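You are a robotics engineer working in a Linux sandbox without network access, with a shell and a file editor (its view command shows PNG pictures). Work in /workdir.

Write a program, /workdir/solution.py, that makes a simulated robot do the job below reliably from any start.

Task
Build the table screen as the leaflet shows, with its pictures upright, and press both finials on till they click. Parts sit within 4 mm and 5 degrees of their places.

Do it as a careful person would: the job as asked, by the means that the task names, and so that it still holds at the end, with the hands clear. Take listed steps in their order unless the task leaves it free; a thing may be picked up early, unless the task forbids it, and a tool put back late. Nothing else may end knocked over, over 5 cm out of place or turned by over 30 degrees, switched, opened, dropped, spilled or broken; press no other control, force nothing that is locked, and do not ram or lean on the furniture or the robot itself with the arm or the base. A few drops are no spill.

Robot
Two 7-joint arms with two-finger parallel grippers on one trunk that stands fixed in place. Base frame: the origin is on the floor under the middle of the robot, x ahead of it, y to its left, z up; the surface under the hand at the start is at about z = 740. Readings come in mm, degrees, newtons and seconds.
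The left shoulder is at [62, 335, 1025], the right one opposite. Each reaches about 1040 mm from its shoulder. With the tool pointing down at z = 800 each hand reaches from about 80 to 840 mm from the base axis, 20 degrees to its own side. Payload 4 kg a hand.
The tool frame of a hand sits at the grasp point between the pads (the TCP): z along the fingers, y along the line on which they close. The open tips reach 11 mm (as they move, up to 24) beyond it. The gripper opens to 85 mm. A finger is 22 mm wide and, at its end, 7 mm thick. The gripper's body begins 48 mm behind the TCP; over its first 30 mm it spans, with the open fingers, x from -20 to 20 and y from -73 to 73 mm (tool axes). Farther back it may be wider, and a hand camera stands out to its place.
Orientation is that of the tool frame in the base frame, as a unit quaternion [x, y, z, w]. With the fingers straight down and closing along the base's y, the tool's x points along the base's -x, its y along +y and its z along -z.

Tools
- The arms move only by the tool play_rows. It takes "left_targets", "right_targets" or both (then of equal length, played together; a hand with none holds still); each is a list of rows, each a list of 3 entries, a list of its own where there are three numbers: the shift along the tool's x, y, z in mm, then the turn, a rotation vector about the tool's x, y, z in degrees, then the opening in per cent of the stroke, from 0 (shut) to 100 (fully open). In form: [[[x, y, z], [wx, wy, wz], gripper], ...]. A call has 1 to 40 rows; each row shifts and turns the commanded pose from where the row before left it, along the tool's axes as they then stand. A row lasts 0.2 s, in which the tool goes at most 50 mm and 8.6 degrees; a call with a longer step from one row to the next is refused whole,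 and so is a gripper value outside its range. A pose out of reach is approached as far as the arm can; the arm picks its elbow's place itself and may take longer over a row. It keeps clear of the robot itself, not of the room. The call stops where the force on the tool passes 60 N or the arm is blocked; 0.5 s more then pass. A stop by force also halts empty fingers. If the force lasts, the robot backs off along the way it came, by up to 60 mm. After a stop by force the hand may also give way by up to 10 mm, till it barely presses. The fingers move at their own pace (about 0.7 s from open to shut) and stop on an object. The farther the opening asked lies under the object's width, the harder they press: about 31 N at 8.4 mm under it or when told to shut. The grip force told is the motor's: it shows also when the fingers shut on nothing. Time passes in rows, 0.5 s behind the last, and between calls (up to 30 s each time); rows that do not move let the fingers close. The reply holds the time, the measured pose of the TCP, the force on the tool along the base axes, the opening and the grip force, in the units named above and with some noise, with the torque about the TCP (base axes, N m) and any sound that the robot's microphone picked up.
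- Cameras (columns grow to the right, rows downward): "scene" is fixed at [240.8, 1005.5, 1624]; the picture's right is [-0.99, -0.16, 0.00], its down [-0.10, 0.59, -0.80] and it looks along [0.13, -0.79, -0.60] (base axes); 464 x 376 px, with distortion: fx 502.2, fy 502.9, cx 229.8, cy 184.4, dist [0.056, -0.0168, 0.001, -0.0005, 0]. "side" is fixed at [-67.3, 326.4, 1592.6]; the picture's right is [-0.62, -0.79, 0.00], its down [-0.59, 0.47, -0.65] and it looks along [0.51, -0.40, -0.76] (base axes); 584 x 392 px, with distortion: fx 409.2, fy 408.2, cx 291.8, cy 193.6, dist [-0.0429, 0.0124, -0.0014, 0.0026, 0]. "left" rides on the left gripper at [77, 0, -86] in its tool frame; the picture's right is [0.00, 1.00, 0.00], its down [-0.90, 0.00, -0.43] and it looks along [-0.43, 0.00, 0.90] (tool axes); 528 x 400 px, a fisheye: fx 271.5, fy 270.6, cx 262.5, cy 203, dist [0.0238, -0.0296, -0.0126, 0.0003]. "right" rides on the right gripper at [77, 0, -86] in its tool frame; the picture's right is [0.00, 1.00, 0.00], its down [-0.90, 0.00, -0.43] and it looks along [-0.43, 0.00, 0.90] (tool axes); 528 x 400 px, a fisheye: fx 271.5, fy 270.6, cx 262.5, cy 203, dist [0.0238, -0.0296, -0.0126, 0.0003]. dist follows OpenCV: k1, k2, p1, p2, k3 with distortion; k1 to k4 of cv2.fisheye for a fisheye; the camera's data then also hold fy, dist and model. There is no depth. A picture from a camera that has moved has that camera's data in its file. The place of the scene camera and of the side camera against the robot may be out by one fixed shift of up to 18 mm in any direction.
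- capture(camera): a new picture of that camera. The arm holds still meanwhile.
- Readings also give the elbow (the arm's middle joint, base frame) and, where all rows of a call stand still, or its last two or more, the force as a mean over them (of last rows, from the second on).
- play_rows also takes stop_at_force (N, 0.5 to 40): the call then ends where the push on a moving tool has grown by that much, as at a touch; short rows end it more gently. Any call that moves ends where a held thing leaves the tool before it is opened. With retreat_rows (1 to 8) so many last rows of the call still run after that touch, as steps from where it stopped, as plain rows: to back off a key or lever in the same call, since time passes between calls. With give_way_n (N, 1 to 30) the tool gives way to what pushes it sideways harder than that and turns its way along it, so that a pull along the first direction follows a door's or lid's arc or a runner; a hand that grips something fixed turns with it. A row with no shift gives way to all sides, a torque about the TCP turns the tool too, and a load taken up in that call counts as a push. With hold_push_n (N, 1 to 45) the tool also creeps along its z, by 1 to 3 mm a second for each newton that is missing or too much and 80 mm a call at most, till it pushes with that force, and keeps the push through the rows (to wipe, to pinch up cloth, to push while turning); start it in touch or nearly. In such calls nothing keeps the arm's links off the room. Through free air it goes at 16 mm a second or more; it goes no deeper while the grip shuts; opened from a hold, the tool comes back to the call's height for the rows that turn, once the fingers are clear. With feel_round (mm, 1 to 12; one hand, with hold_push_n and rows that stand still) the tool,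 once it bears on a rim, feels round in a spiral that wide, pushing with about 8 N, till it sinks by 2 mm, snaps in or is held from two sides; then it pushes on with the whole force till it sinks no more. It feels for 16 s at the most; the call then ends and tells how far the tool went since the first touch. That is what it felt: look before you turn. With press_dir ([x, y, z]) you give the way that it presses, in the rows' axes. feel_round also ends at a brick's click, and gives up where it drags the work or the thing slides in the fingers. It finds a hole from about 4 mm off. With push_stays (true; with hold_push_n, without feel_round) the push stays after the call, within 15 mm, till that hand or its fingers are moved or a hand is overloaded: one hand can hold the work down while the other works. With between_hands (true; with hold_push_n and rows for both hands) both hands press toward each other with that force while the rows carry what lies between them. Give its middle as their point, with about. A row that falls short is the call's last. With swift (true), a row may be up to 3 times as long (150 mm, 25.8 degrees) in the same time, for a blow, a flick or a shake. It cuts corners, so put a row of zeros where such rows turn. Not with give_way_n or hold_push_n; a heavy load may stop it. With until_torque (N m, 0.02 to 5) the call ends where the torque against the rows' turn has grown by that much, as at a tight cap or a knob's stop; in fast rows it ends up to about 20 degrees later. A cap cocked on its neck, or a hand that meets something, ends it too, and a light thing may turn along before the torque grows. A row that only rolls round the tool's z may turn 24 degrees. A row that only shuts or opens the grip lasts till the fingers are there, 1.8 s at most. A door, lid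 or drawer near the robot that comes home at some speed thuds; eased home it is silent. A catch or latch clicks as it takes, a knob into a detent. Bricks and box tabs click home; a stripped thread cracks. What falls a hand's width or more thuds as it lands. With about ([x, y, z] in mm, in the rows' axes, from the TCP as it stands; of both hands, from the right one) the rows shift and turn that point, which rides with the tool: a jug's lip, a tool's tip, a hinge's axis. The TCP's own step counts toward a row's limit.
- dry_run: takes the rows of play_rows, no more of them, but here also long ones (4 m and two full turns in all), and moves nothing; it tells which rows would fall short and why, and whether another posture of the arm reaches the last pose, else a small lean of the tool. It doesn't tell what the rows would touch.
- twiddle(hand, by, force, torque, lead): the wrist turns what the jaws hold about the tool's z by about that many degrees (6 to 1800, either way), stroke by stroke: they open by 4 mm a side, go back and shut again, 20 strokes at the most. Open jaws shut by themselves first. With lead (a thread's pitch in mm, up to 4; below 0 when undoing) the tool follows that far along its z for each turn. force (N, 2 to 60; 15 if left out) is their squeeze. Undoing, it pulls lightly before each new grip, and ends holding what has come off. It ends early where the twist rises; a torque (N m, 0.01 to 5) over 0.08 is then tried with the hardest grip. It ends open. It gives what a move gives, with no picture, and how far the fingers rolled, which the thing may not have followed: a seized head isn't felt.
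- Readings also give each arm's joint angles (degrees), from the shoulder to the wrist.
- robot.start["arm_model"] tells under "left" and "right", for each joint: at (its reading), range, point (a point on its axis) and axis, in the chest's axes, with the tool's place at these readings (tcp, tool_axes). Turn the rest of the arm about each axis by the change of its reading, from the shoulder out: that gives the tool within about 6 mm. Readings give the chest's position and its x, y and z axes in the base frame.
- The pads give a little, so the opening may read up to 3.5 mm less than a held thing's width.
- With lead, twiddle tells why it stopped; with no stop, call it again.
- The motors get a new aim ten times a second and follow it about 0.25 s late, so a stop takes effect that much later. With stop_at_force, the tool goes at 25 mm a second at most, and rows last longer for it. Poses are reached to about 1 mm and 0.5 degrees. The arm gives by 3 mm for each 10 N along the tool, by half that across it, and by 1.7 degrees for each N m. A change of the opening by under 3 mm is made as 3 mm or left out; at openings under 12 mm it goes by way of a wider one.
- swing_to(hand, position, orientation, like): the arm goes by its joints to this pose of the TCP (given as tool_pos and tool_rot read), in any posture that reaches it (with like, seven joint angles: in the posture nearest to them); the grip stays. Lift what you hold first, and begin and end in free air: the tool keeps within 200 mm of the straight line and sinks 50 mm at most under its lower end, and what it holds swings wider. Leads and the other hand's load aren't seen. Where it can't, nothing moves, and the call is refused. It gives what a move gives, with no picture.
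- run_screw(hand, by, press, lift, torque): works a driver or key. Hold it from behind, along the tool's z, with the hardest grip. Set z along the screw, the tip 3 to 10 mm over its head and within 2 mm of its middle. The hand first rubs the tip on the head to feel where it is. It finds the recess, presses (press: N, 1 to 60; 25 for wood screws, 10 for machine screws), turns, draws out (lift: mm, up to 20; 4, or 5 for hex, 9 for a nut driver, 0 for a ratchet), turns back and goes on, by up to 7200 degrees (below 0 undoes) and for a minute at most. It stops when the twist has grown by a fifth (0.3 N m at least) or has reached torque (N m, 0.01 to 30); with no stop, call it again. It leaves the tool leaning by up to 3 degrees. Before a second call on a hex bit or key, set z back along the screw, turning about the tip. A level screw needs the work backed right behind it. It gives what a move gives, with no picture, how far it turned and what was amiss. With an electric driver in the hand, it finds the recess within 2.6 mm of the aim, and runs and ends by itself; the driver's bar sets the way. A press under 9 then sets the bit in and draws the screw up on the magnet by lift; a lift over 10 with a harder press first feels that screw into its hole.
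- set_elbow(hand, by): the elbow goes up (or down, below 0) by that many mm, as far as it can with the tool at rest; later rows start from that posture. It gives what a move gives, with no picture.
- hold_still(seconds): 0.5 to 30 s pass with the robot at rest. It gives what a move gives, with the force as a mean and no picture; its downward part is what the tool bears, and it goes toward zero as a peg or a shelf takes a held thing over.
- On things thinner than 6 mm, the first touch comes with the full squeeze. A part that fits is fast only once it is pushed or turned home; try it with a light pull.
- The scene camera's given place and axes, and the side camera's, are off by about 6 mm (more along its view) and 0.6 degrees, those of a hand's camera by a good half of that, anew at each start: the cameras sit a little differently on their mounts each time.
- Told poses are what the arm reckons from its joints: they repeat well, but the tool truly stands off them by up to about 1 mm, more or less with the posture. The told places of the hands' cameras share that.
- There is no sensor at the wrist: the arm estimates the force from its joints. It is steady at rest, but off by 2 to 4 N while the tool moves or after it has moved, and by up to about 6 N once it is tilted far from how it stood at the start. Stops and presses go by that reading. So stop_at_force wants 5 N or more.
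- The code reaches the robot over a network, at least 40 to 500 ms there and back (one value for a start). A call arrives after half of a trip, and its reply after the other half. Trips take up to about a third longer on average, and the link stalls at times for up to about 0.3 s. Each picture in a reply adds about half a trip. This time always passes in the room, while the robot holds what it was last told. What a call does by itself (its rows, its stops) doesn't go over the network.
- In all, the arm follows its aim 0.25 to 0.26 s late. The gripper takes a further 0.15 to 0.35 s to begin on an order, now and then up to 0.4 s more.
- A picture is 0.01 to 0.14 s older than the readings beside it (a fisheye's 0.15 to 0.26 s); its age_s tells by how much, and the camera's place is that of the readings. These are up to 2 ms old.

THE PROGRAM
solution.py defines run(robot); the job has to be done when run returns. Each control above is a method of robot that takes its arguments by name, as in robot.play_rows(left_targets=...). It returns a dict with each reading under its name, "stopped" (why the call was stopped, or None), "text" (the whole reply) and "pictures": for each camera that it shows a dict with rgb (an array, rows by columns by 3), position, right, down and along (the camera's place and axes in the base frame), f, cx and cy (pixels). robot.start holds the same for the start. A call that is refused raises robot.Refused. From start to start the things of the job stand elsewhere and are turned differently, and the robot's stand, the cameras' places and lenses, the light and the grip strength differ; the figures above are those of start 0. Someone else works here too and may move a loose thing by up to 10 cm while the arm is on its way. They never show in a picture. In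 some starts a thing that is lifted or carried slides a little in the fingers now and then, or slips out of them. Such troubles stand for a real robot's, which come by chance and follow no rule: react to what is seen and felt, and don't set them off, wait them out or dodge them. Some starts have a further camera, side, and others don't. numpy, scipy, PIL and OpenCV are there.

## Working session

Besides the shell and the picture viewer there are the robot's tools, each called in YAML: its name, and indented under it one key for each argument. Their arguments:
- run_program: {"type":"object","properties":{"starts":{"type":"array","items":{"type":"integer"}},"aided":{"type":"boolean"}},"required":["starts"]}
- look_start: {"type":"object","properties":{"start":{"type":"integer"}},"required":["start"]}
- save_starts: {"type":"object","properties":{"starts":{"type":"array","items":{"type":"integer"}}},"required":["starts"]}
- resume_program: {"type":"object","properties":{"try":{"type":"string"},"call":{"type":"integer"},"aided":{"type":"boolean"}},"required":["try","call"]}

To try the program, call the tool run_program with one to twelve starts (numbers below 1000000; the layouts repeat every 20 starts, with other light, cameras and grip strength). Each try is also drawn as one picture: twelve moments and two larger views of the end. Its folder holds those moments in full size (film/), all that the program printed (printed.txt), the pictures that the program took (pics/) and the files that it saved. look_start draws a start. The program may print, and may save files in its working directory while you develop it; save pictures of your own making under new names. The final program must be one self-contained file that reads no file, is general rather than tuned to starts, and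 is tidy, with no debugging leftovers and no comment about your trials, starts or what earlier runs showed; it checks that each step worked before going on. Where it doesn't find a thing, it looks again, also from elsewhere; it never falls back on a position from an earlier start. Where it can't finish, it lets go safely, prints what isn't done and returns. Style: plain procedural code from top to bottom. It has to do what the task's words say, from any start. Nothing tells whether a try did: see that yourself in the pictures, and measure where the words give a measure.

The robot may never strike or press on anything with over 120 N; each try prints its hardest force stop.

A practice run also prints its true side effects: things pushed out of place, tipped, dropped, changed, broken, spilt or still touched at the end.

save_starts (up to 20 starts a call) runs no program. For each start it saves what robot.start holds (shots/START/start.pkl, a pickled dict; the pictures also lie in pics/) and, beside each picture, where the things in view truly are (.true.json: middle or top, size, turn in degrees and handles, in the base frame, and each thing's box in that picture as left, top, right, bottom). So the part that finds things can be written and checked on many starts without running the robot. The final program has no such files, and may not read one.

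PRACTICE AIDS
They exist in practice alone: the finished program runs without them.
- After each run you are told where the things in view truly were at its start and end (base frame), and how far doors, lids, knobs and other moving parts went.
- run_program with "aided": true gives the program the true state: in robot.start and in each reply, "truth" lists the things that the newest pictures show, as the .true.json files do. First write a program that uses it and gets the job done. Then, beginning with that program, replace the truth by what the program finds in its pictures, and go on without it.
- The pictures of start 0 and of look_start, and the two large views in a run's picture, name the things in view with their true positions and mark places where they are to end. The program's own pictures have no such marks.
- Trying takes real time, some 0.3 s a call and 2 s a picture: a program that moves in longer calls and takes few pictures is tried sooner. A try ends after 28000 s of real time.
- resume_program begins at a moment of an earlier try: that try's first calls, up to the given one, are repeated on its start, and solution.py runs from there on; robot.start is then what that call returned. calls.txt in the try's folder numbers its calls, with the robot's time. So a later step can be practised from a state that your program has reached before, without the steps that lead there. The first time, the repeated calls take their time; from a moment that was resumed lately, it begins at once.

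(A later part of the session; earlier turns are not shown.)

View /workdir/v/a.png

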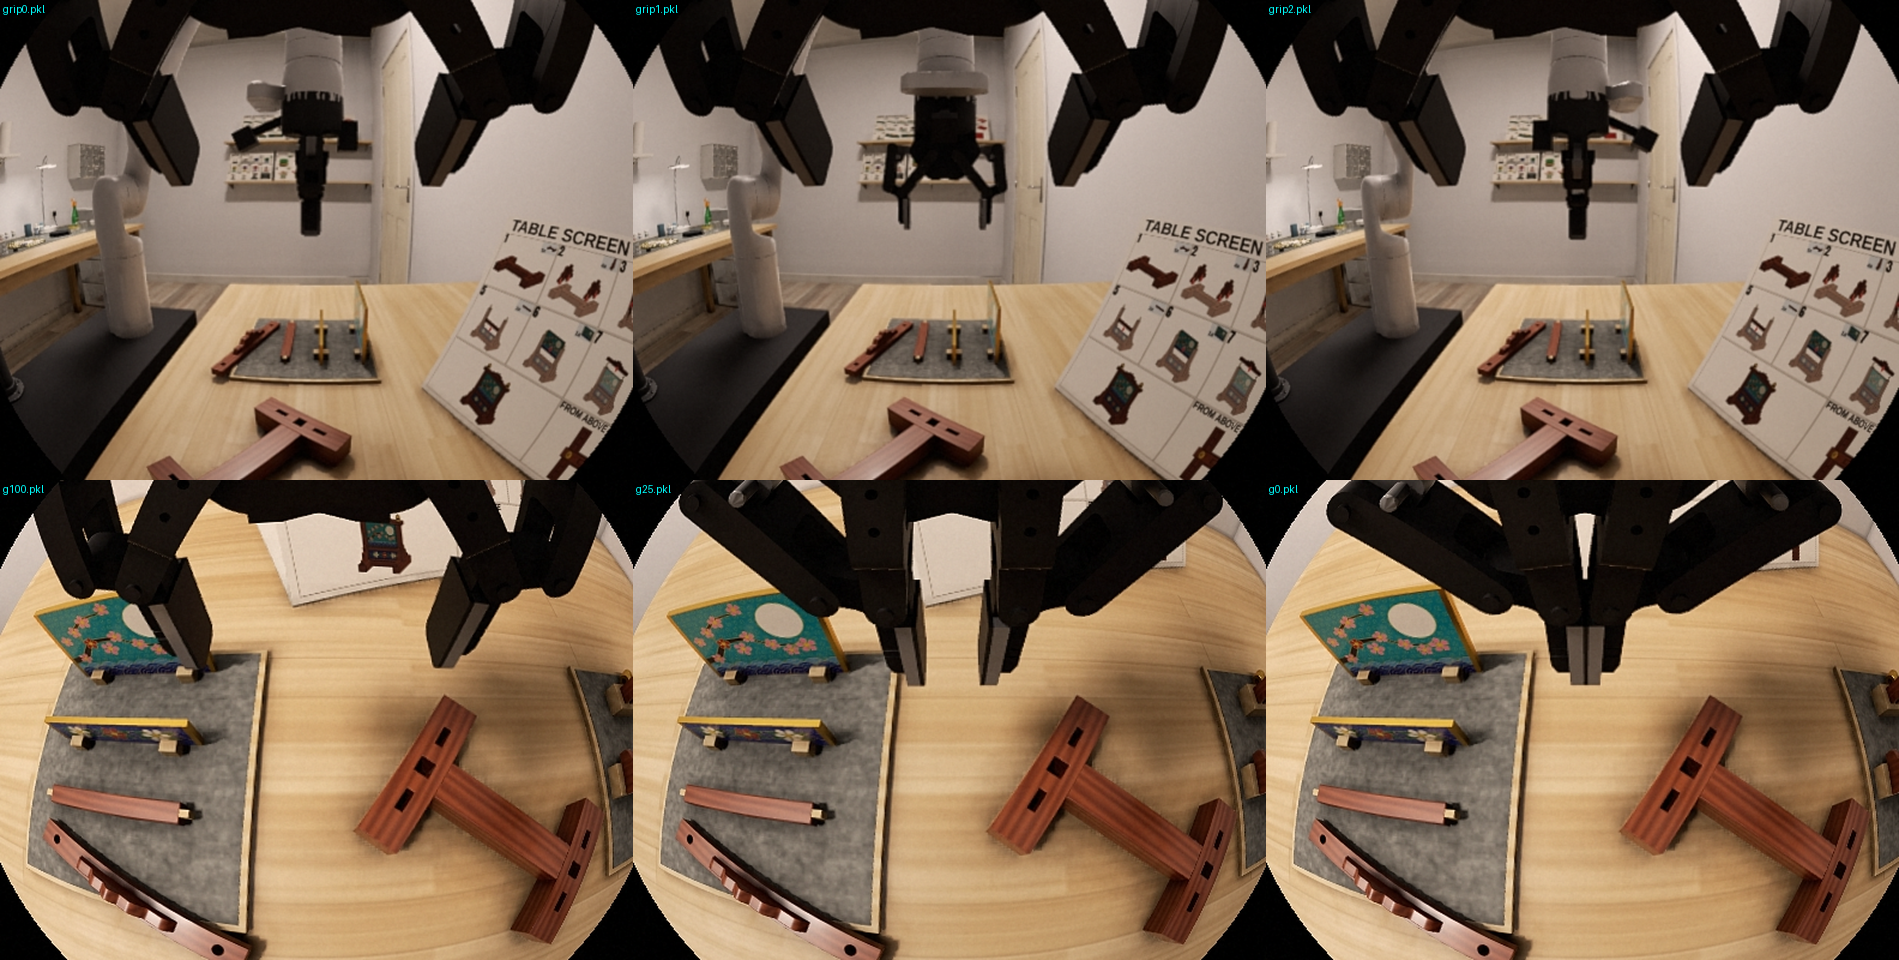

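```bash
cd /workdir; cat > tools/lib1.py <<'E'
import numpy as np, pickle, time
from scipy.spatial.transform import Rotation as Rot
np.set_printoptions(precision=2,suppress=True,linewidth=200)
S={'cmd':{},'g':{'left':100,'right':100}}
def note(r):
    S['r']=r
    return r
def pose(h):
    r=S['r']; return np.array(r[h+'_tool_pos'],float), Rot.from_quat(r[h+'_tool_rot']).as_matrix()
def begin(robot):
    S['robot']=robot; note(robot.start)
    for h in('left','right'): S['cmd'][h]=pose(h)
def rows_to(p0,R0,p1,R1,g,step=45,ang=8):
    rv=Rot.from_matrix(R0.T@R1).as_rotvec()
    n=int(max(1,np.ceil(np.linalg.norm(p1-p0)/step),np.ceil(np.degrees(np.linalg.norm(rv))/ang)))
    rows=[];R=R0
    for i in range(n):
        rows.append([list(map(float,R.T@(p1-p0)/n)),list(map(float,np.degrees(rv)/n)),float(g)])
        R=R@Rot.from_rotvec(rv/n).as_matrix()
    return rows
def move(h,p,R=None,say=False,**k):
    robot=S['robot']; p=np.array(p,float)
    p0,R0=S['cmd'][h]; R=R0 if R is None else R
    rows=rows_to(p0,R0,p,R,S['g'][h],k.pop('step',45))
    for i in range(0,len(rows),40):
        r=note(robot.play_rows(**{h+'_targets':rows[i:i+40]},**k))
    p1,R1=pose(h); bad=np.linalg.norm(p1-p)>4 or r['stopped']
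    S['cmd'][h]=(p1,R1) if bad else (p,R)
    if bad or say: print(h,'move',p,'err',p1-p,np.degrees(Rot.from_matrix(R1@R.T).as_rotvec()).round(1),r['stopped'],r[h+'_joint angles'],r[h+'_ft_force'],r[h+'_gripper_width'],'t',r['time_s'])
    return r
def swing(h,p,R,like=None):
    k={} if like is None else {'like':like}
    r=note(S['robot'].swing_to(hand=h,position=list(map(float,p)),orientation=list(map(float,Rot.from_matrix(R).as_quat())),**k)); S['cmd'][h]=(np.array(p,float),R)
    print(h,'swing',pose(h)[0]-p,r['stopped'],r[h+'_joint angles'],r['time_s']); return r
def grip(h,mm):
    S['g'][h]=min(100,mm/0.85); r=note(S['robot'].play_rows(**{h+'_targets':[[[0,0,0],[0,0,0],S['g'][h]]]}))
    if mm==0: print('grip',h,r[h+'_gripper_width'],r[h+'_grip_force'],r[h+'_ft_force'])
DOWN=np.array([[-1.,0,0],[0,1,0],[0,0,-1]])
def Rz(a): return Rot.from_euler('z',a,degrees=True).as_matrix()
def Ry(a): return Rot.from_euler('y',a,degrees=True).as_matrix()
def Rx(a): return Rot.from_euler('x',a,degrees=True).as_matrix()
CAM=np.array([77,0,-86.]); AL=np.array([-0.431,0,0.902])
def cap(h,name):
    note(S['robot'].hold_still(seconds=0.5))
    r=S['robot'].capture(camera=h); r['pose']=pose(h); r['other']=pose('left' if h=='right' else 'right'); r['read']=S['r']
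    pickle.dump(r,open(name+'.pkl','wb')); return r
def look(h,target,dist,R,name):
    move(h,np.array(target,float)-R@(CAM+AL*dist),R); return cap(h,name)
E
cat tools/lib1.py > solution.py; cat >> solution.py <<'E'
def run(robot):
    begin(robot)
    b=np.array([389,-7,773.]); n=0
    for yaw,tilt,d in [(0,0,200),(0,20,170),(0,-20,190),(60,0,170),(120,0,190),(180,0,170),(180,20,230),(240,0,170),(143,-10,150)]:
        look('left',b,d,Rz(yaw)@Ry(tilt)@DOWN,f'lb{n}'); n+=1
    move('left',[420,100,1000],Rz(0)@DOWN); move('left',[420,300,1000])
    n=0
    for yaw,tilt,d in [(0,0,200),(0,20,170),(0,-20,190),(-60,0,170),(-120,0,190),(-170,0,170),(-127,-10,150)]:
        R=Rz(yaw)@Ry(tilt)@DOWN
        if n==0: move('right',[400,-7,1077])
        look('right',b,d,R,f'rb{n}'); n+=1
    move('right',[400,-50,1000],DOWN)
    # brace
    grip('right',35); move('right',[399,-182,1000]); move('right',[399,-182,870]); cap('right','br_pre'); move('right',[399,-182,832],step=15,stop_at_force=10); grip('right',0); cap('right','br_in')
    move('right',[399,-182,900],step=15); cap('right','br_up'); move('right',[399,-182,1000]); move('right',[440,0,1000]); cap('right','br_up2')
    RL=Rz(-90)@Ry(-64.5)@DOWN
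    swing('left',np.array([440,0,960])-RL@(CAM+AL*190),RL,[-10,30,0,100,60,80,60])
    for k,y in enumerate((0,-90,-180)):
        move('right',[440,0,1000],Rz(y)@DOWN); cap('left',f'brace{k}')
    move('right',[440,0,1000],Rz(-90)@DOWN); move('right',[440,0,1000],DOWN)
    move('right',[399,-182,1000]); move('right',[399,-182,860]); move('right',[399,-182,832],step=5,stop_at_force=10,say=True); grip('right',45); move('right',[399,-182,1000])
    # post
    move('right',[502.7,-225,1000]); cap('right','po_pre'); move('right',[502.7,-225,932],step=15,stop_at_force=10); grip('right',0); cap('right','po_in')
    move('right',[502.7,-225,1100],step=25); cap('right','po_up'); move('right',[440,0,1130])
    for k,y in enumerate((0,-90,-180)):
        move('right',[440,0,1130],Rz(y)@DOWN); cap('left',f'post{k}')
    move('right',[440,0,1130],Rz(-90)@DOWN); move('right',[440,0,980]); cap('left','post3')
    move('right',[440,0,980],DOWN); cap('left','post4'); cap('right','post5')
E
```

```text
(no output)
```

run_program:
  starts: [0]
  aided: true

```text
start 0: the program ran to its end; ended at 148 s after 114 calls; force stops 0; side effects: sc post0 is still touched; picture: runs/007_start0/film.png
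truly, at the start (base frame, mm): screen base middle [389.0, -7.0, 756.0], turned -127.0 degrees; carved brace middle [415.0, -182.0, 789.0], turned -90.0 degrees; carved brace middle [414.0, -244.0, 789.0], turned -90.0 degrees; carved brace middle [414.0, -306.0, 789.0], turned -90.0 degrees; carved brace middle [414.0, -368.0, 789.0], turned -90.0 degrees; grooved post middle [503.0, -225.0, 851.0], turned 180.0 degrees; grooved post middle [502.0, -325.0, 851.0], turned 180.0 degrees; narrow panel middle [466.0, 300.0, 769.0], turned -91.0 degrees; middle rail middle [406.0, 301.0, 756.0], turned -91.0 degrees; plum blossom panel middle [536.0, 298.0, 801.0], turned -91.0 degrees; top rail middle [336.0, 278.0, 767.0], turned 69.0 degrees; brass finial middle [340.0, -290.0, 758.0], turned 74.0 degrees; brass finial middle [539.0, -268.0, 758.0], turned -62.0 degrees; post board middle [433.0, -275.0, 755.0], turned -90.0 degrees; screen leaflet middle [776.0, -10.0, 873.0], turned -71.0 degrees
truly, at the end (base frame, mm): screen base middle [389.0, -7.0, 756.0], turned -127.0 degrees; carved brace middle [415.0, -181.0, 789.0], turned -90.0 degrees; carved brace middle [414.0, -244.0, 789.0], turned -90.0 degrees; carved brace middle [414.0, -306.0, 789.0], turned -90.0 degrees; carved brace middle [414.0, -368.0, 789.0], turned -90.0 degrees; grooved post middle [441.0, 0.0, 900.0], turned 180.0 degrees; grooved post middle [502.0, -325.0, 851.0], turned 180.0 degrees; narrow panel middle [466.0, 300.0, 769.0], turned -91.0 degrees; middle rail middle [406.0, 301.0, 756.0], turned -91.0 degrees; plum blossom panel middle [536.0, 298.0, 801.0], turned -91.0 degrees; top rail middle [336.0, 278.0, 767.0], turned 69.0 degrees; brass finial middle [343.0, -292.0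, 758.0], turned -22.0 degrees; brass finial middle [535.0, -269.0, 758.0], turned -158.0 degrees; panel board middle [441.0, 300.0, 751.0], turned -91.0 degrees; post board middle [433.0, -275.0, 755.0], turned -90.0 degrees; screen leaflet middle [776.0, -10.0, 873.0], turned -71.0 degrees
grip right 9.9 30.7 [-0.2, -0.3, -0.4]
left swing [-0.2   0.23 -0.24] None [-36.8, 39.6, -47.4, 116.1, -54.8, 46.3, -49.1] 89.7
right move [ 399. -182.  832.] err [ 0.   0.4 -0.2] [ 0.1  0.2 -0.2] None [-14.0, 40.0, -54.9, 116.8, 45.2, 47.5, 111.9] [0.2, -0.4, 0.2] 9.9 t 110.6
grip right 20.1 30.7 [0.5, -1.1, -0.4]
```

```bash
cd /workdir; d=runs/007_start0; python3 tools/mont.py $d/brace{0,1,2}.pkl $d/post{0,1,2,3,4}.pkl -r 180 -s 2.4 -c 4 -k 170 80 360 360; python3 tools/mont.py $d/br_{pre,in,up,up2}.pkl $d/po_{pre,in,up}.pkl $d/post5.pkl -r 180 -s 1.8 -c 4 -k 135 100 395 400 -o v/b.png
```

```text
(no output)
```

View /workdir/v/a.png

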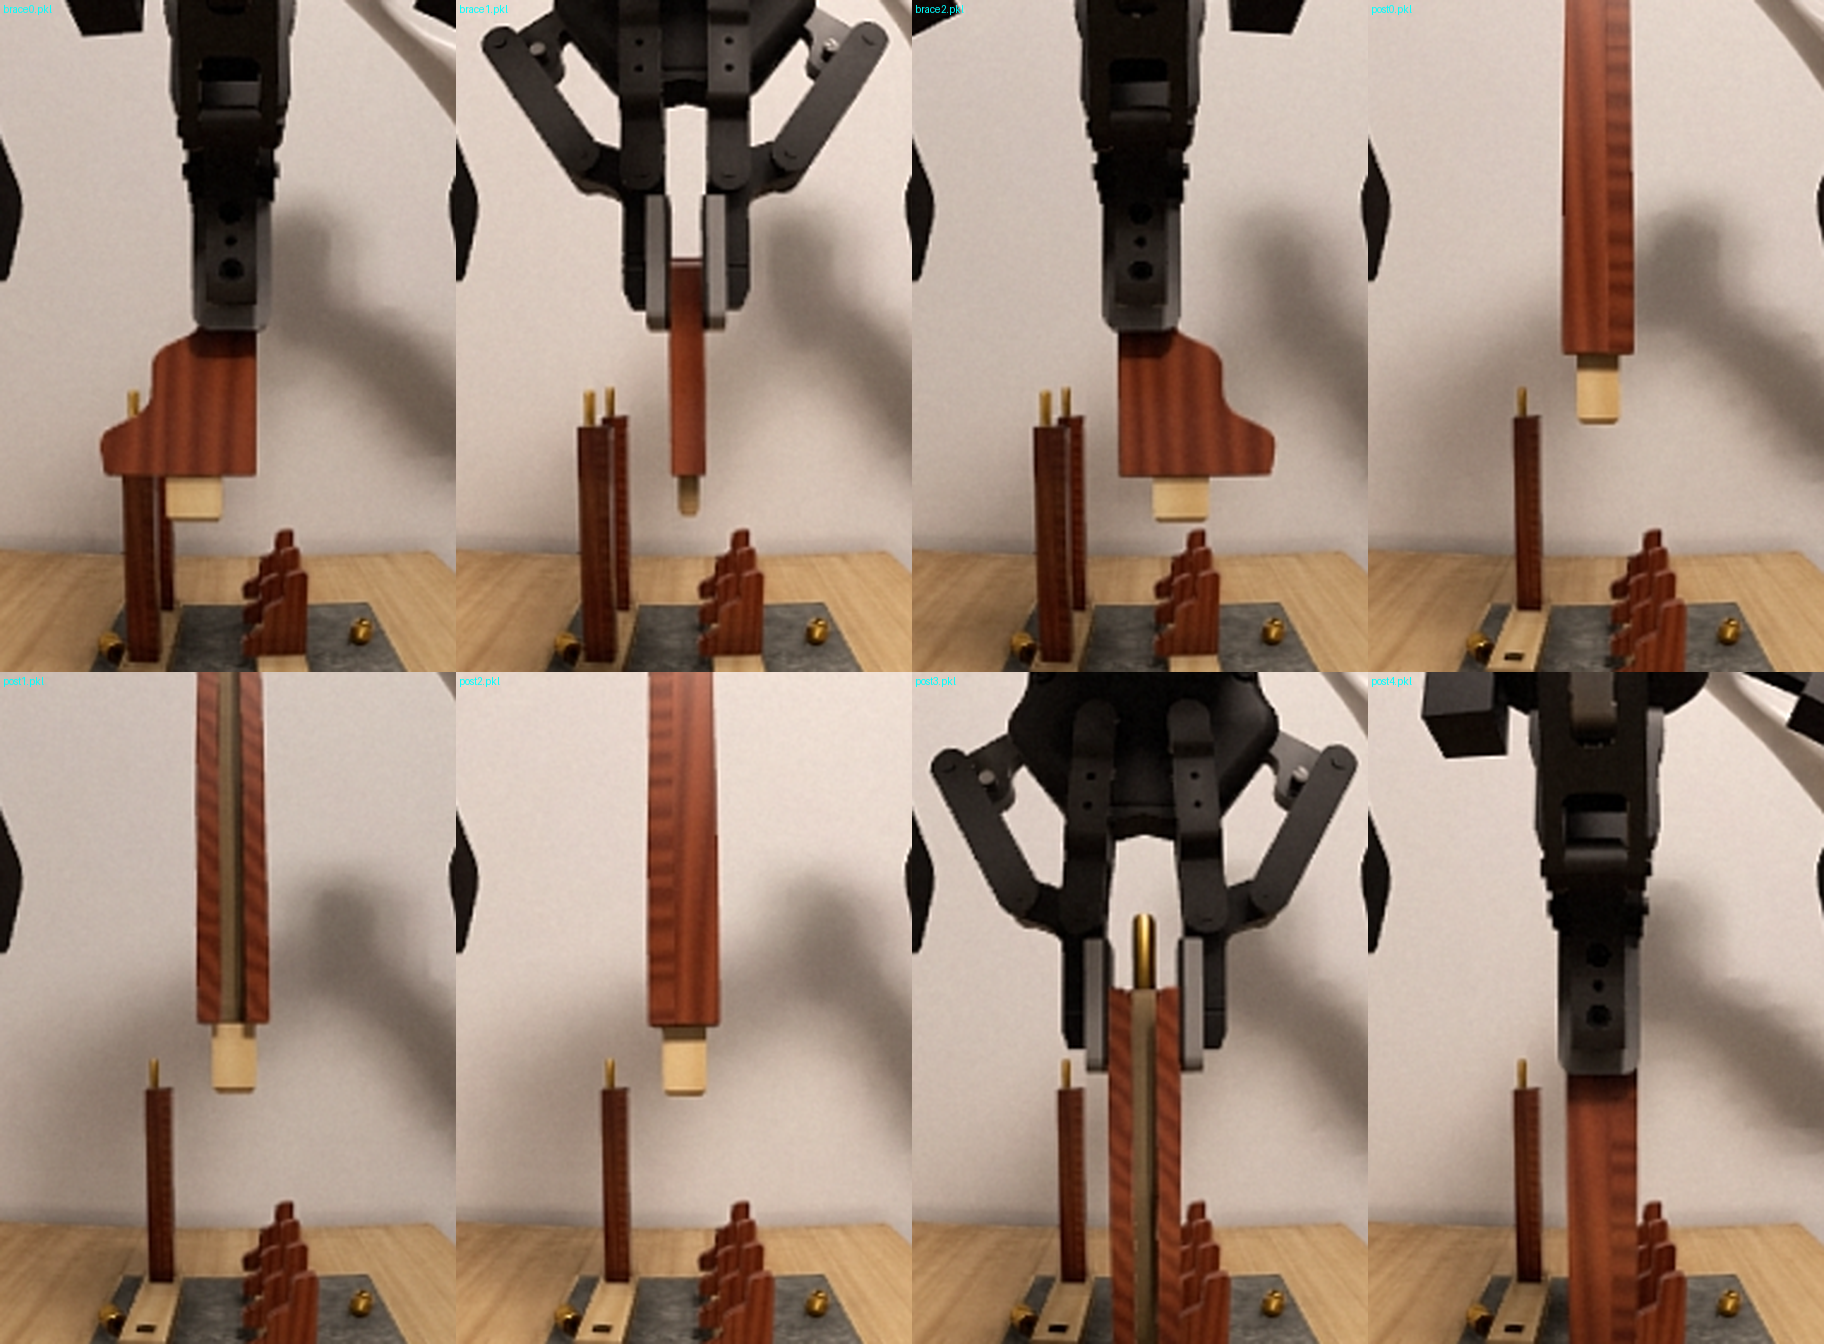

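View /workdir/v/b.png

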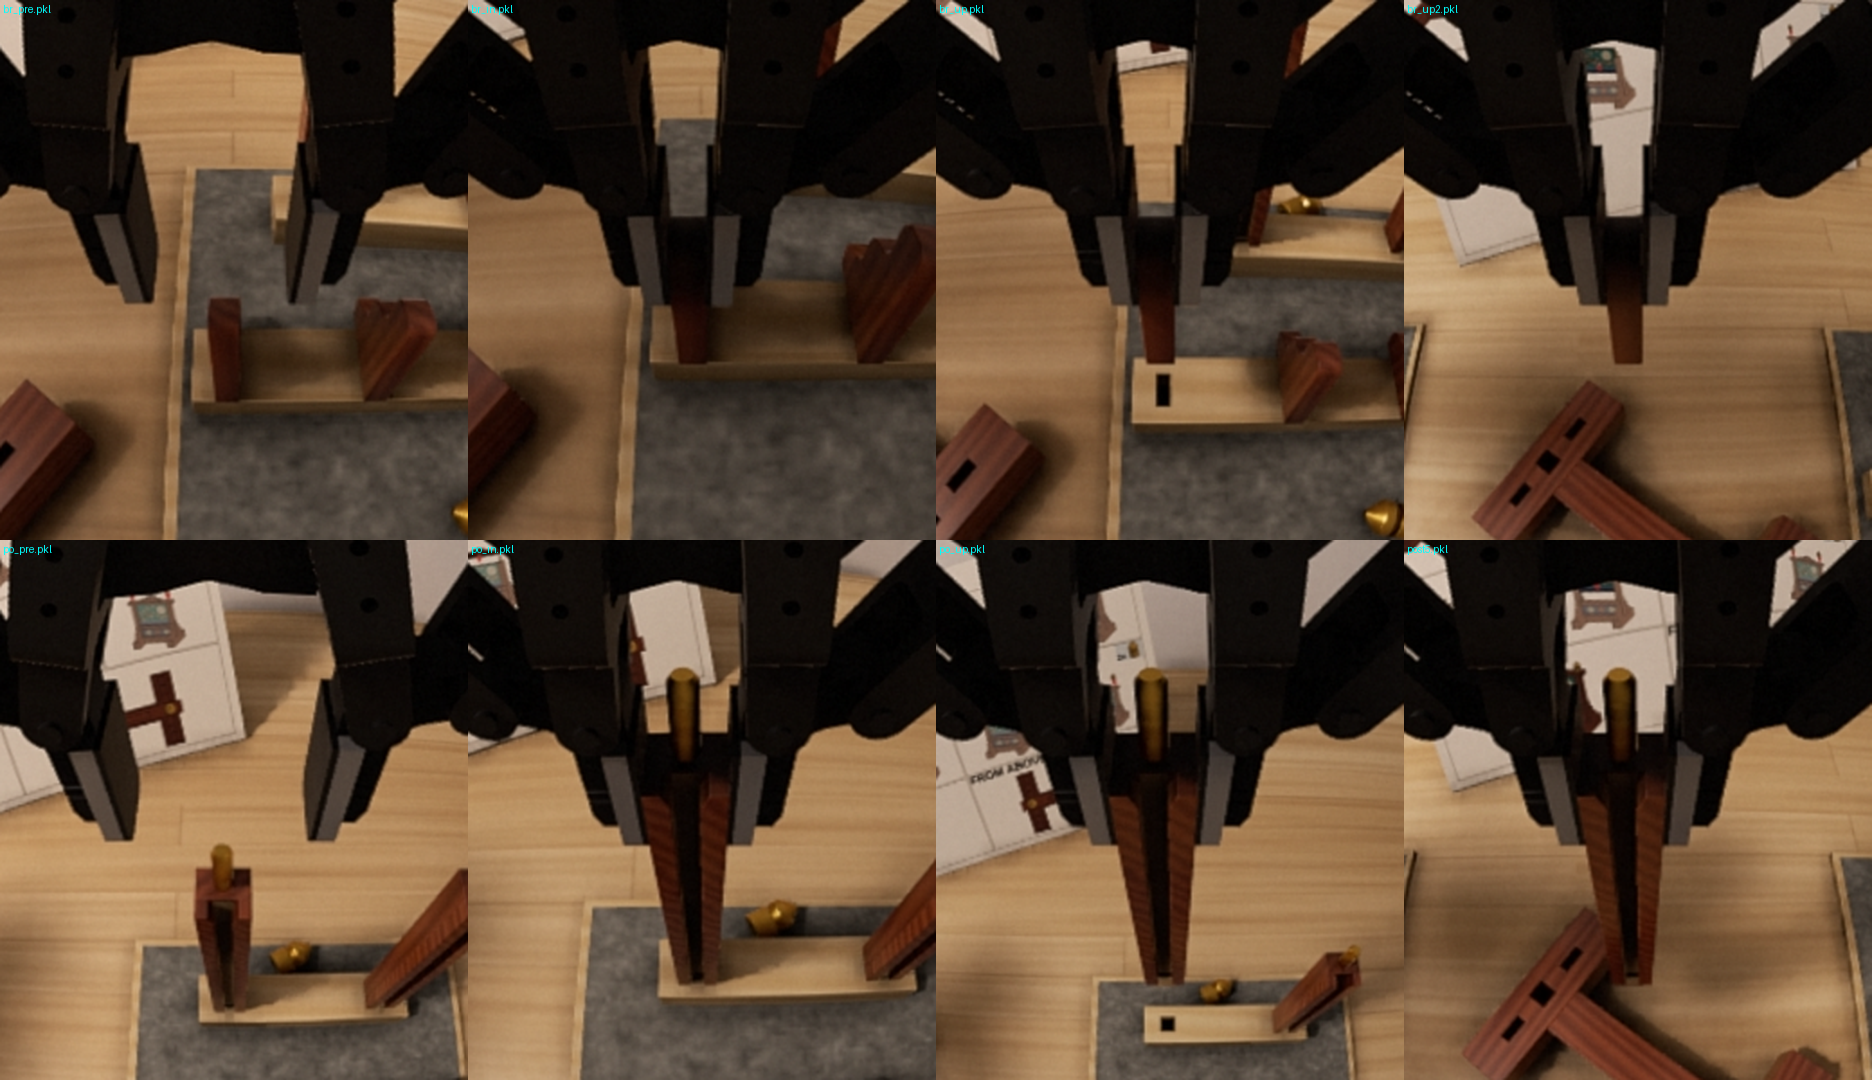

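```bash
cd /workdir; cat > tools/meas.py <<'E'
import numpy as np,pickle,cv2
from scipy.spatial.transform import Rotation as Rot
from PIL import Image,ImageDraw
np.set_printoptions(precision=2,suppress=True,linewidth=200)
def lv(f,d=None):
    r=pickle.load(open(f,'rb')); h=list(r['pictures'])[0]; p=dict(r['pictures'][h]); p['hand']=h
    R=np.array([p['right'],p['down'],p['along']]).T; u,_,vt=np.linalg.svd(R); p['R']=u@vt; p['c']=np.array(p['position']); p['r']=r
    if d is not None: p['c']=p['c']+p['R']@d[:3]; p['R']=p['R']@Rot.from_rotvec(np.radians(d[3:])).as_matrix()
    return p
def proj(v,P):
    X=(P-v['c'])@v['R']; r=np.hypot(X[...,0],X[...,1])+1e-9; t=np.arctan2(r,X[...,2]); k=v['dist']; t2=t*t
    s=t*(1+t2*(k[0]+t2*(k[1]+t2*(k[2]+t2*k[3]))))/r
    return np.stack([v['f']*s*X[...,0]+v['cx'],v['fy']*s*X[...,1]+v['cy']],-1)
def ortho(v,o,a,b,ra,rb,s=6,grid=10):
    A=np.arange(ra[0],ra[1],1/s);B=np.arange(rb[1],rb[0],-1/s)
    P=np.array(o,float)+A[None,:,None]*np.array(a)+B[:,None,None]*np.array(b); uv=proj(v,P).astype(np.float32)
    im=Image.fromarray(cv2.remap(v['rgb'],uv[...,0],uv[...,1],cv2.INTER_CUBIC)); d=ImageDraw.Draw(im)
    for x in range(int(np.ceil(ra[0]/grid))*grid,ra[1],grid):
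        d.text(((x-ra[0])*s+2,0),str(x),fill=(0,255,255))
        for y in range(int(np.ceil(rb[0]/grid))*grid,rb[1],grid):
            X,Y=(x-ra[0])*s,(rb[1]-y)*s; d.line([X-3,Y,X+3,Y],fill=(0,255,255)); d.line([X,Y-3,X,Y+3],fill=(0,255,255))
    for y in range(int(np.ceil(rb[0]/grid))*grid,rb[1],grid): d.text((0,(rb[1]-y)*s+2),str(y),fill=(0,255,255))
    return im
def tile(ims,cols,out='v/a.png'):
    w=max(m.width for m in ims);h=max(m.height for m in ims)
    W=Image.new('RGB',(w*cols,h*((len(ims)+cols-1)//cols)))
    for i,m in enumerate(ims): W.paste(m,((i%cols)*w,(i//cols)*h))
    W.save(out)
E
cat > tools/m1.py <<'E'
import sys; sys.path.insert(0,'tools')
from meas import *
from scipy.ndimage import map_coordinates
from scipy.optimize import least_squares
# parametric base outline on its top face, hand-eye calibration from all views
def segs(q):
    Lo,Li,W,Bw,mx,mw,by,bl,bw,zb=q; S=[]
    def rect(cx,cy,hx,hy,k):
        for s in(-1,1):
            S.append(([cx+s*hx,cy-hy*.6,0],[cx+s*hx,cy+hy*.6,0],[s,0,0],k)); S.append(([cx-hx*.5,cy+s*hy,0],[cx+hx*.5,cy+s*hy,0],[0,s,0],k))
    for s in(-1,1):
        S.append(([s*Lo,-55,0],[s*Lo,55,0],[s,0,0],0))
        for t in(-1,1):
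            S.append(([s*Li,t*22,0],[s*Li,t*55,0],[-s,0,0],0)); S.append(([s*68,t*W,0],[s*92,t*W,0],[0,t,0],0)); rect(s*mx,t*by,bw,bl,1)
        rect(s*mx,0,mw,mw,1); S.append(([-55,s*Bw,zb],[55,s*Bw,zb],[0,s,0],0))
    P=[];N=[];K=[]
    for a,b,n,k in S:
        for t in np.linspace(0,1,9 if k==0 else 3): P.append(np.array(a)*(1-t)+np.array(b)*t);N.append(n);K.append(k)
    return np.array(P),np.array(N,float),np.array(K)
def run(files,x0):
    V=[lv(f) for f in files]
    for v in V:
        L=np.log(v['rgb'].astype(float)+8); v['lin']=(v['rgb']/255.)**1.0
    def geo(x,i):
        v=dict(V[i]); d=x[4:10]; e=x[20+3*i:23+3*i]; v['c']=v['c']+v['R']@d[:3]+e; v['R']=v['R']@Rot.from_rotvec(np.radians(d[3:])).as_matrix()
        P,N,K=segs(x[10:20]); R=Rot.from_euler('z',x[3],degrees=True).as_matrix(); P=P@R.T+x[:3]; N=N@R.T
        return v,P,N,K
    x=np.r_[x0,np.zeros(6),[96,64,62,15,80,6.7,30,8.7,3.7,0],np.zeros(3*len(V))]; xi=x.copy()
    for L in (12,8,5,3,2,2):
        obs=[]
        for i in range(len(V)):
            v,P,N,K=geo(x,i); uv=proj(v,P); T=np.cross(N,[0,0,1]); t=proj(v,P+T)-uv; n=np.c_[t[:,1],-t[:,0]]; n/=np.linalg.norm(n,axis=1)[:,None]; n*=np.sign(((proj(v,P+N)-uv)*n).sum(1))[:,None]
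            ok=((K==1)|(((v['c']-P)*N).sum(1)<0))&(uv[:,1]<205)&(uv[:,1]>8)&(abs(uv[:,0]-262)<200)
            s=np.arange(-L-1,L+1.01,.25); Q=uv[:,None]+s[None,:,None]*n[:,None]
            g=map_coordinates(v['lin'][...,1]*(1)+v['lin'][...,0]*.5,[Q[...,1],Q[...,0]],order=3); G=g[:,4:]-g[:,:-4]; j=G.argmax(1); st=G.max(1); ok&=(st>.04)&(j>0)&(j<G.shape[1]-1)
            j=j.clip(1,G.shape[1]-2); a=np.arange(len(j)); off=s[j+2]+.25*.5*(G[a,j-1]-G[a,j+1])/(G[a,j-1]-2*G[a,j]+G[a,j+1]-1e-9)
            obs.append((ok,uv+off[:,None]*n,n))
        def res(x):
            r=[]
            for i,(ok,q,n) in enumerate(obs):
                v,P,N,K=geo(x,i); r.append(((proj(v,P)-q)*n).sum(1)[ok])
            return np.concatenate(r+[(x[2:3]-773)*10,(x[14:15]-80)*10,x[20:]*(.3 if L<5 else 5),(x[10:20]-xi[10:20])*(0.01 if L<5 else 10)])
        o=least_squares(res,x,loss='soft_l1',f_scale=.3,max_nfev=12); x=o.x
    print('pose',x[:4],'cal',x[4:10],'\ndims',x[10:20],'\nmed',np.median(abs(o.fun)),'\nview',x[20:].reshape(-1,3).round(1).tolist())
    return x
if __name__=='__main__':
    d='runs/007_start0/'
    run([d+f'lb{i}.pkl' for i in range(9)],[389,-7,773,53]); run([d+f'rb{i}.pkl' for i in range(7)],[389,-7,773,53])
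E
time python3 tools/m1.py
```

```text
pose [389.6   -7.75 773.    53.15] cal [-0.1   2.27 -0.83 -0.16  0.37  0.09] 
dims [95.91 64.06 62.09 14.87 80.    6.34 28.53  8.39  3.25 -0.19] 
med 0.13779219489039718 
view [[0.0, -0.1, 0.6], [-0.4, -0.0, 0.6], [0.1, 0.3, 0.4], [0.1, -0.0, 0.0], [0.1, 0.1, -0.2], [-0.1, -0.1, -0.1], [0.3, -0.1, -0.5], [-0.1, -0.1, -0.2], [-0.1, 0.1, -0.3]]
pose [389.56  -8.12 773.    52.57] cal [-2.62  1.69  1.79  0.13 -0.65  0.46] 
dims [95.93 63.95 61.88 14.99 80.    6.26 28.55  8.28  3.2  -0.56] 
med 0.11742439352911119 
view [[0.3, 0.3, 0.5], [0.5, -0.1, -0.5], [-0.9, -0.0, 0.6], [-0.4, -0.1, 0.1], [0.0, -0.1, -0.9], [0.3, -0.0, 0.2], [0.0, 0.0, -0.7]]
real	0m23.666s
user	0m29.691s
sys	0m0.133s
```

```bash
cd /workdir; cat > tools/m2.py <<'E'
import sys; sys.path.insert(0,'tools')
from meas import *
cl=np.array([-0.1,2.27,-0.83,-0.16,0.37,0.09]); cr=np.array([-2.62,1.69,1.79,0.13,-0.65,0.46])
d='runs/007_start0/'; ims=[]
for f,dy,ra,rb in [('brace0',5,(-45,25),(-85,15)),('brace1',5,(-35,35),(-85,15)),('post3',10,(-35,35),(-50,50)),('post1',8,(-35,35),(-200,-100))]:
    v=lv(d+f+'.pkl',cl); p,R=v['r']['other']; ims.append(ortho(v,p+[0,dy,0],[-1,0,0],[0,0,1],ra,rb,7,5))
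tile(ims,4)
ims=[]
d='runs/006_start0/'
for f,dy in [('grip0',0),('grip1',0),('grip2',0)]:
    v=lv(d+f+'.pkl',cr); p,R=v['r']['other']; ims.append(ortho(v,p+[0,dy,0],[1,0,0],[0,0,1],(-120,120),(-40,240),2.5,20))
tile(ims,3,'v/b.png')
E
python3 tools/m2.py
```

```text
(no output)
```

View /workdir/v/a.png

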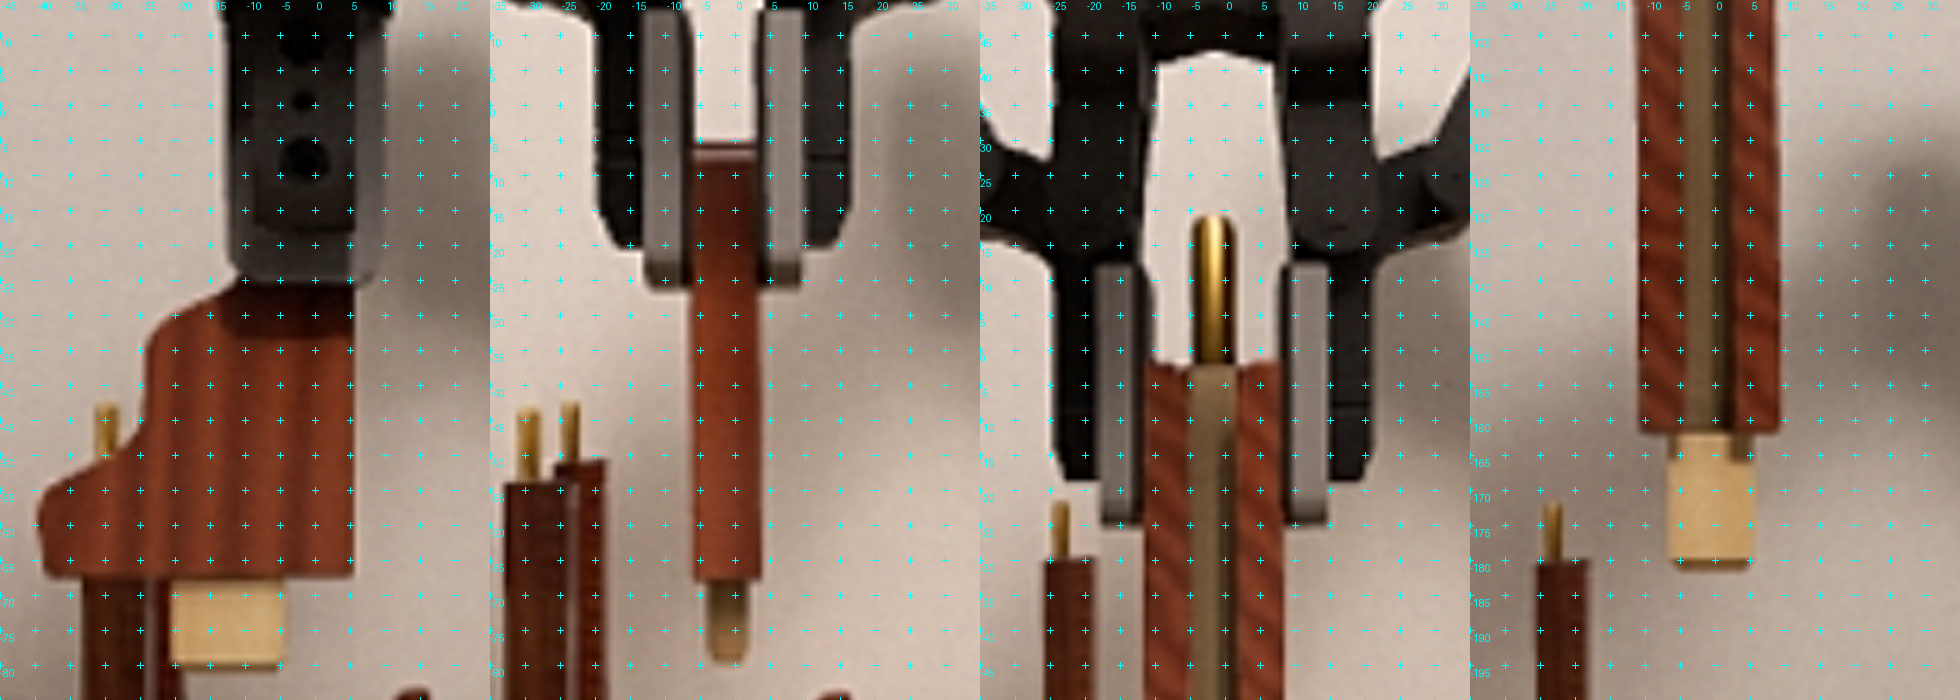

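View /workdir/v/b.png

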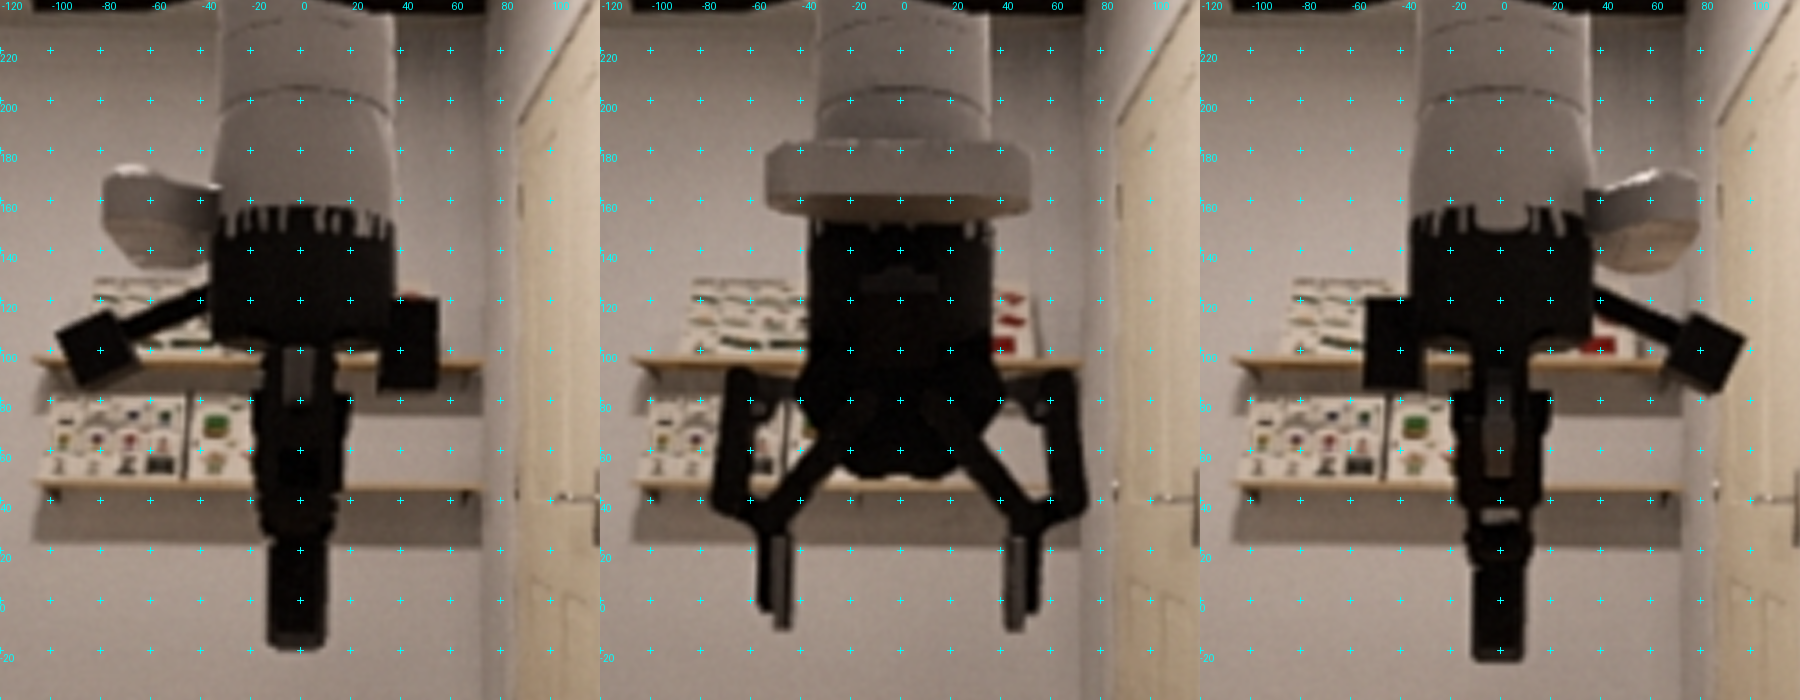

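```bash
cd /workdir; cat > tools/m2.py <<'E'
import sys; sys.path.insert(0,'tools')
from meas import *
cl=np.array([-0.1,2.27,-0.83,-0.16,0.37,0.09]); cr=np.array([-2.62,1.69,1.79,0.13,-0.65,0.46])
d='runs/005_start0/'
def ax(a): a=np.radians(a); return np.array([np.cos(a),np.sin(a),0]),np.array([-np.sin(a),np.cos(a),0])
Z=np.array([0,0,1.]); ims=[]
a,b=ax(69)
ims.append(ortho(lv(d+'pan_4.pkl',cl),[336,278,763],a,b,(-110,110),(-20,20),8,5))
ims.append(ortho(lv(d+'pan_5.pkl',cl),np.array([336,278,749])+b*5,a,Z,(-110,110),(-5,45),8,5))
ims.append(ortho(lv(d+'pan_5.pkl',cl),np.array([336,278,749])+b*11,a,Z,(-110,110),(-10,30),8,5))
a,b=ax(89)
ims.append(ortho(lv(d+'pan_7.pkl',cl),[406,301,763],a,b,(-110,110),(-20,20),8,5))
W=Image.new('RGB',(1760,sum(m.height for m in ims))); y=0
for m in ims: W.paste(m,(0,y)); y+=m.height
W.save('v/a.png')
ims=[]
v=lv(d+'post_6.pkl',cr); ims.append(ortho(v,[340,-290,758],[0,1,0],[-1,0,0],(-25,25),(-25,25),10,5))
v=lv(d+'post_10.pkl',cr); ims.append(ortho(v,[415,-177,765],[1,0,0],Z,(-40,40),(-25,70),6,5))
v=lv(d+'post_1.pkl',cr); ims.append(ortho(v,[503,-225,930],[1,0,0],[0,1,0],(-20,20),(-20,20),12,5))
v=lv(d+'post_0.pkl',cr); ims.append(ortho(v,[433,-275,749],[1,0,0],[0,1,0],(-135,135),(-135,135),2.3,20))
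v=lv(d+'post_1.pkl',cr); ims.append(ortho(v,[433,-275,767],[1,0,0],[0,1,0],(-135,135),(-135,135),2.3,20))
v=lv(d+'pan_0.pkl',cl); ims.append(ortho(v,[441,300,756],-b,a,(-135,135),(-135,135),2.3,20))
tile(ims,3,'v/b.png')
E
python3 tools/m2.py
```

```text
(no output)
```

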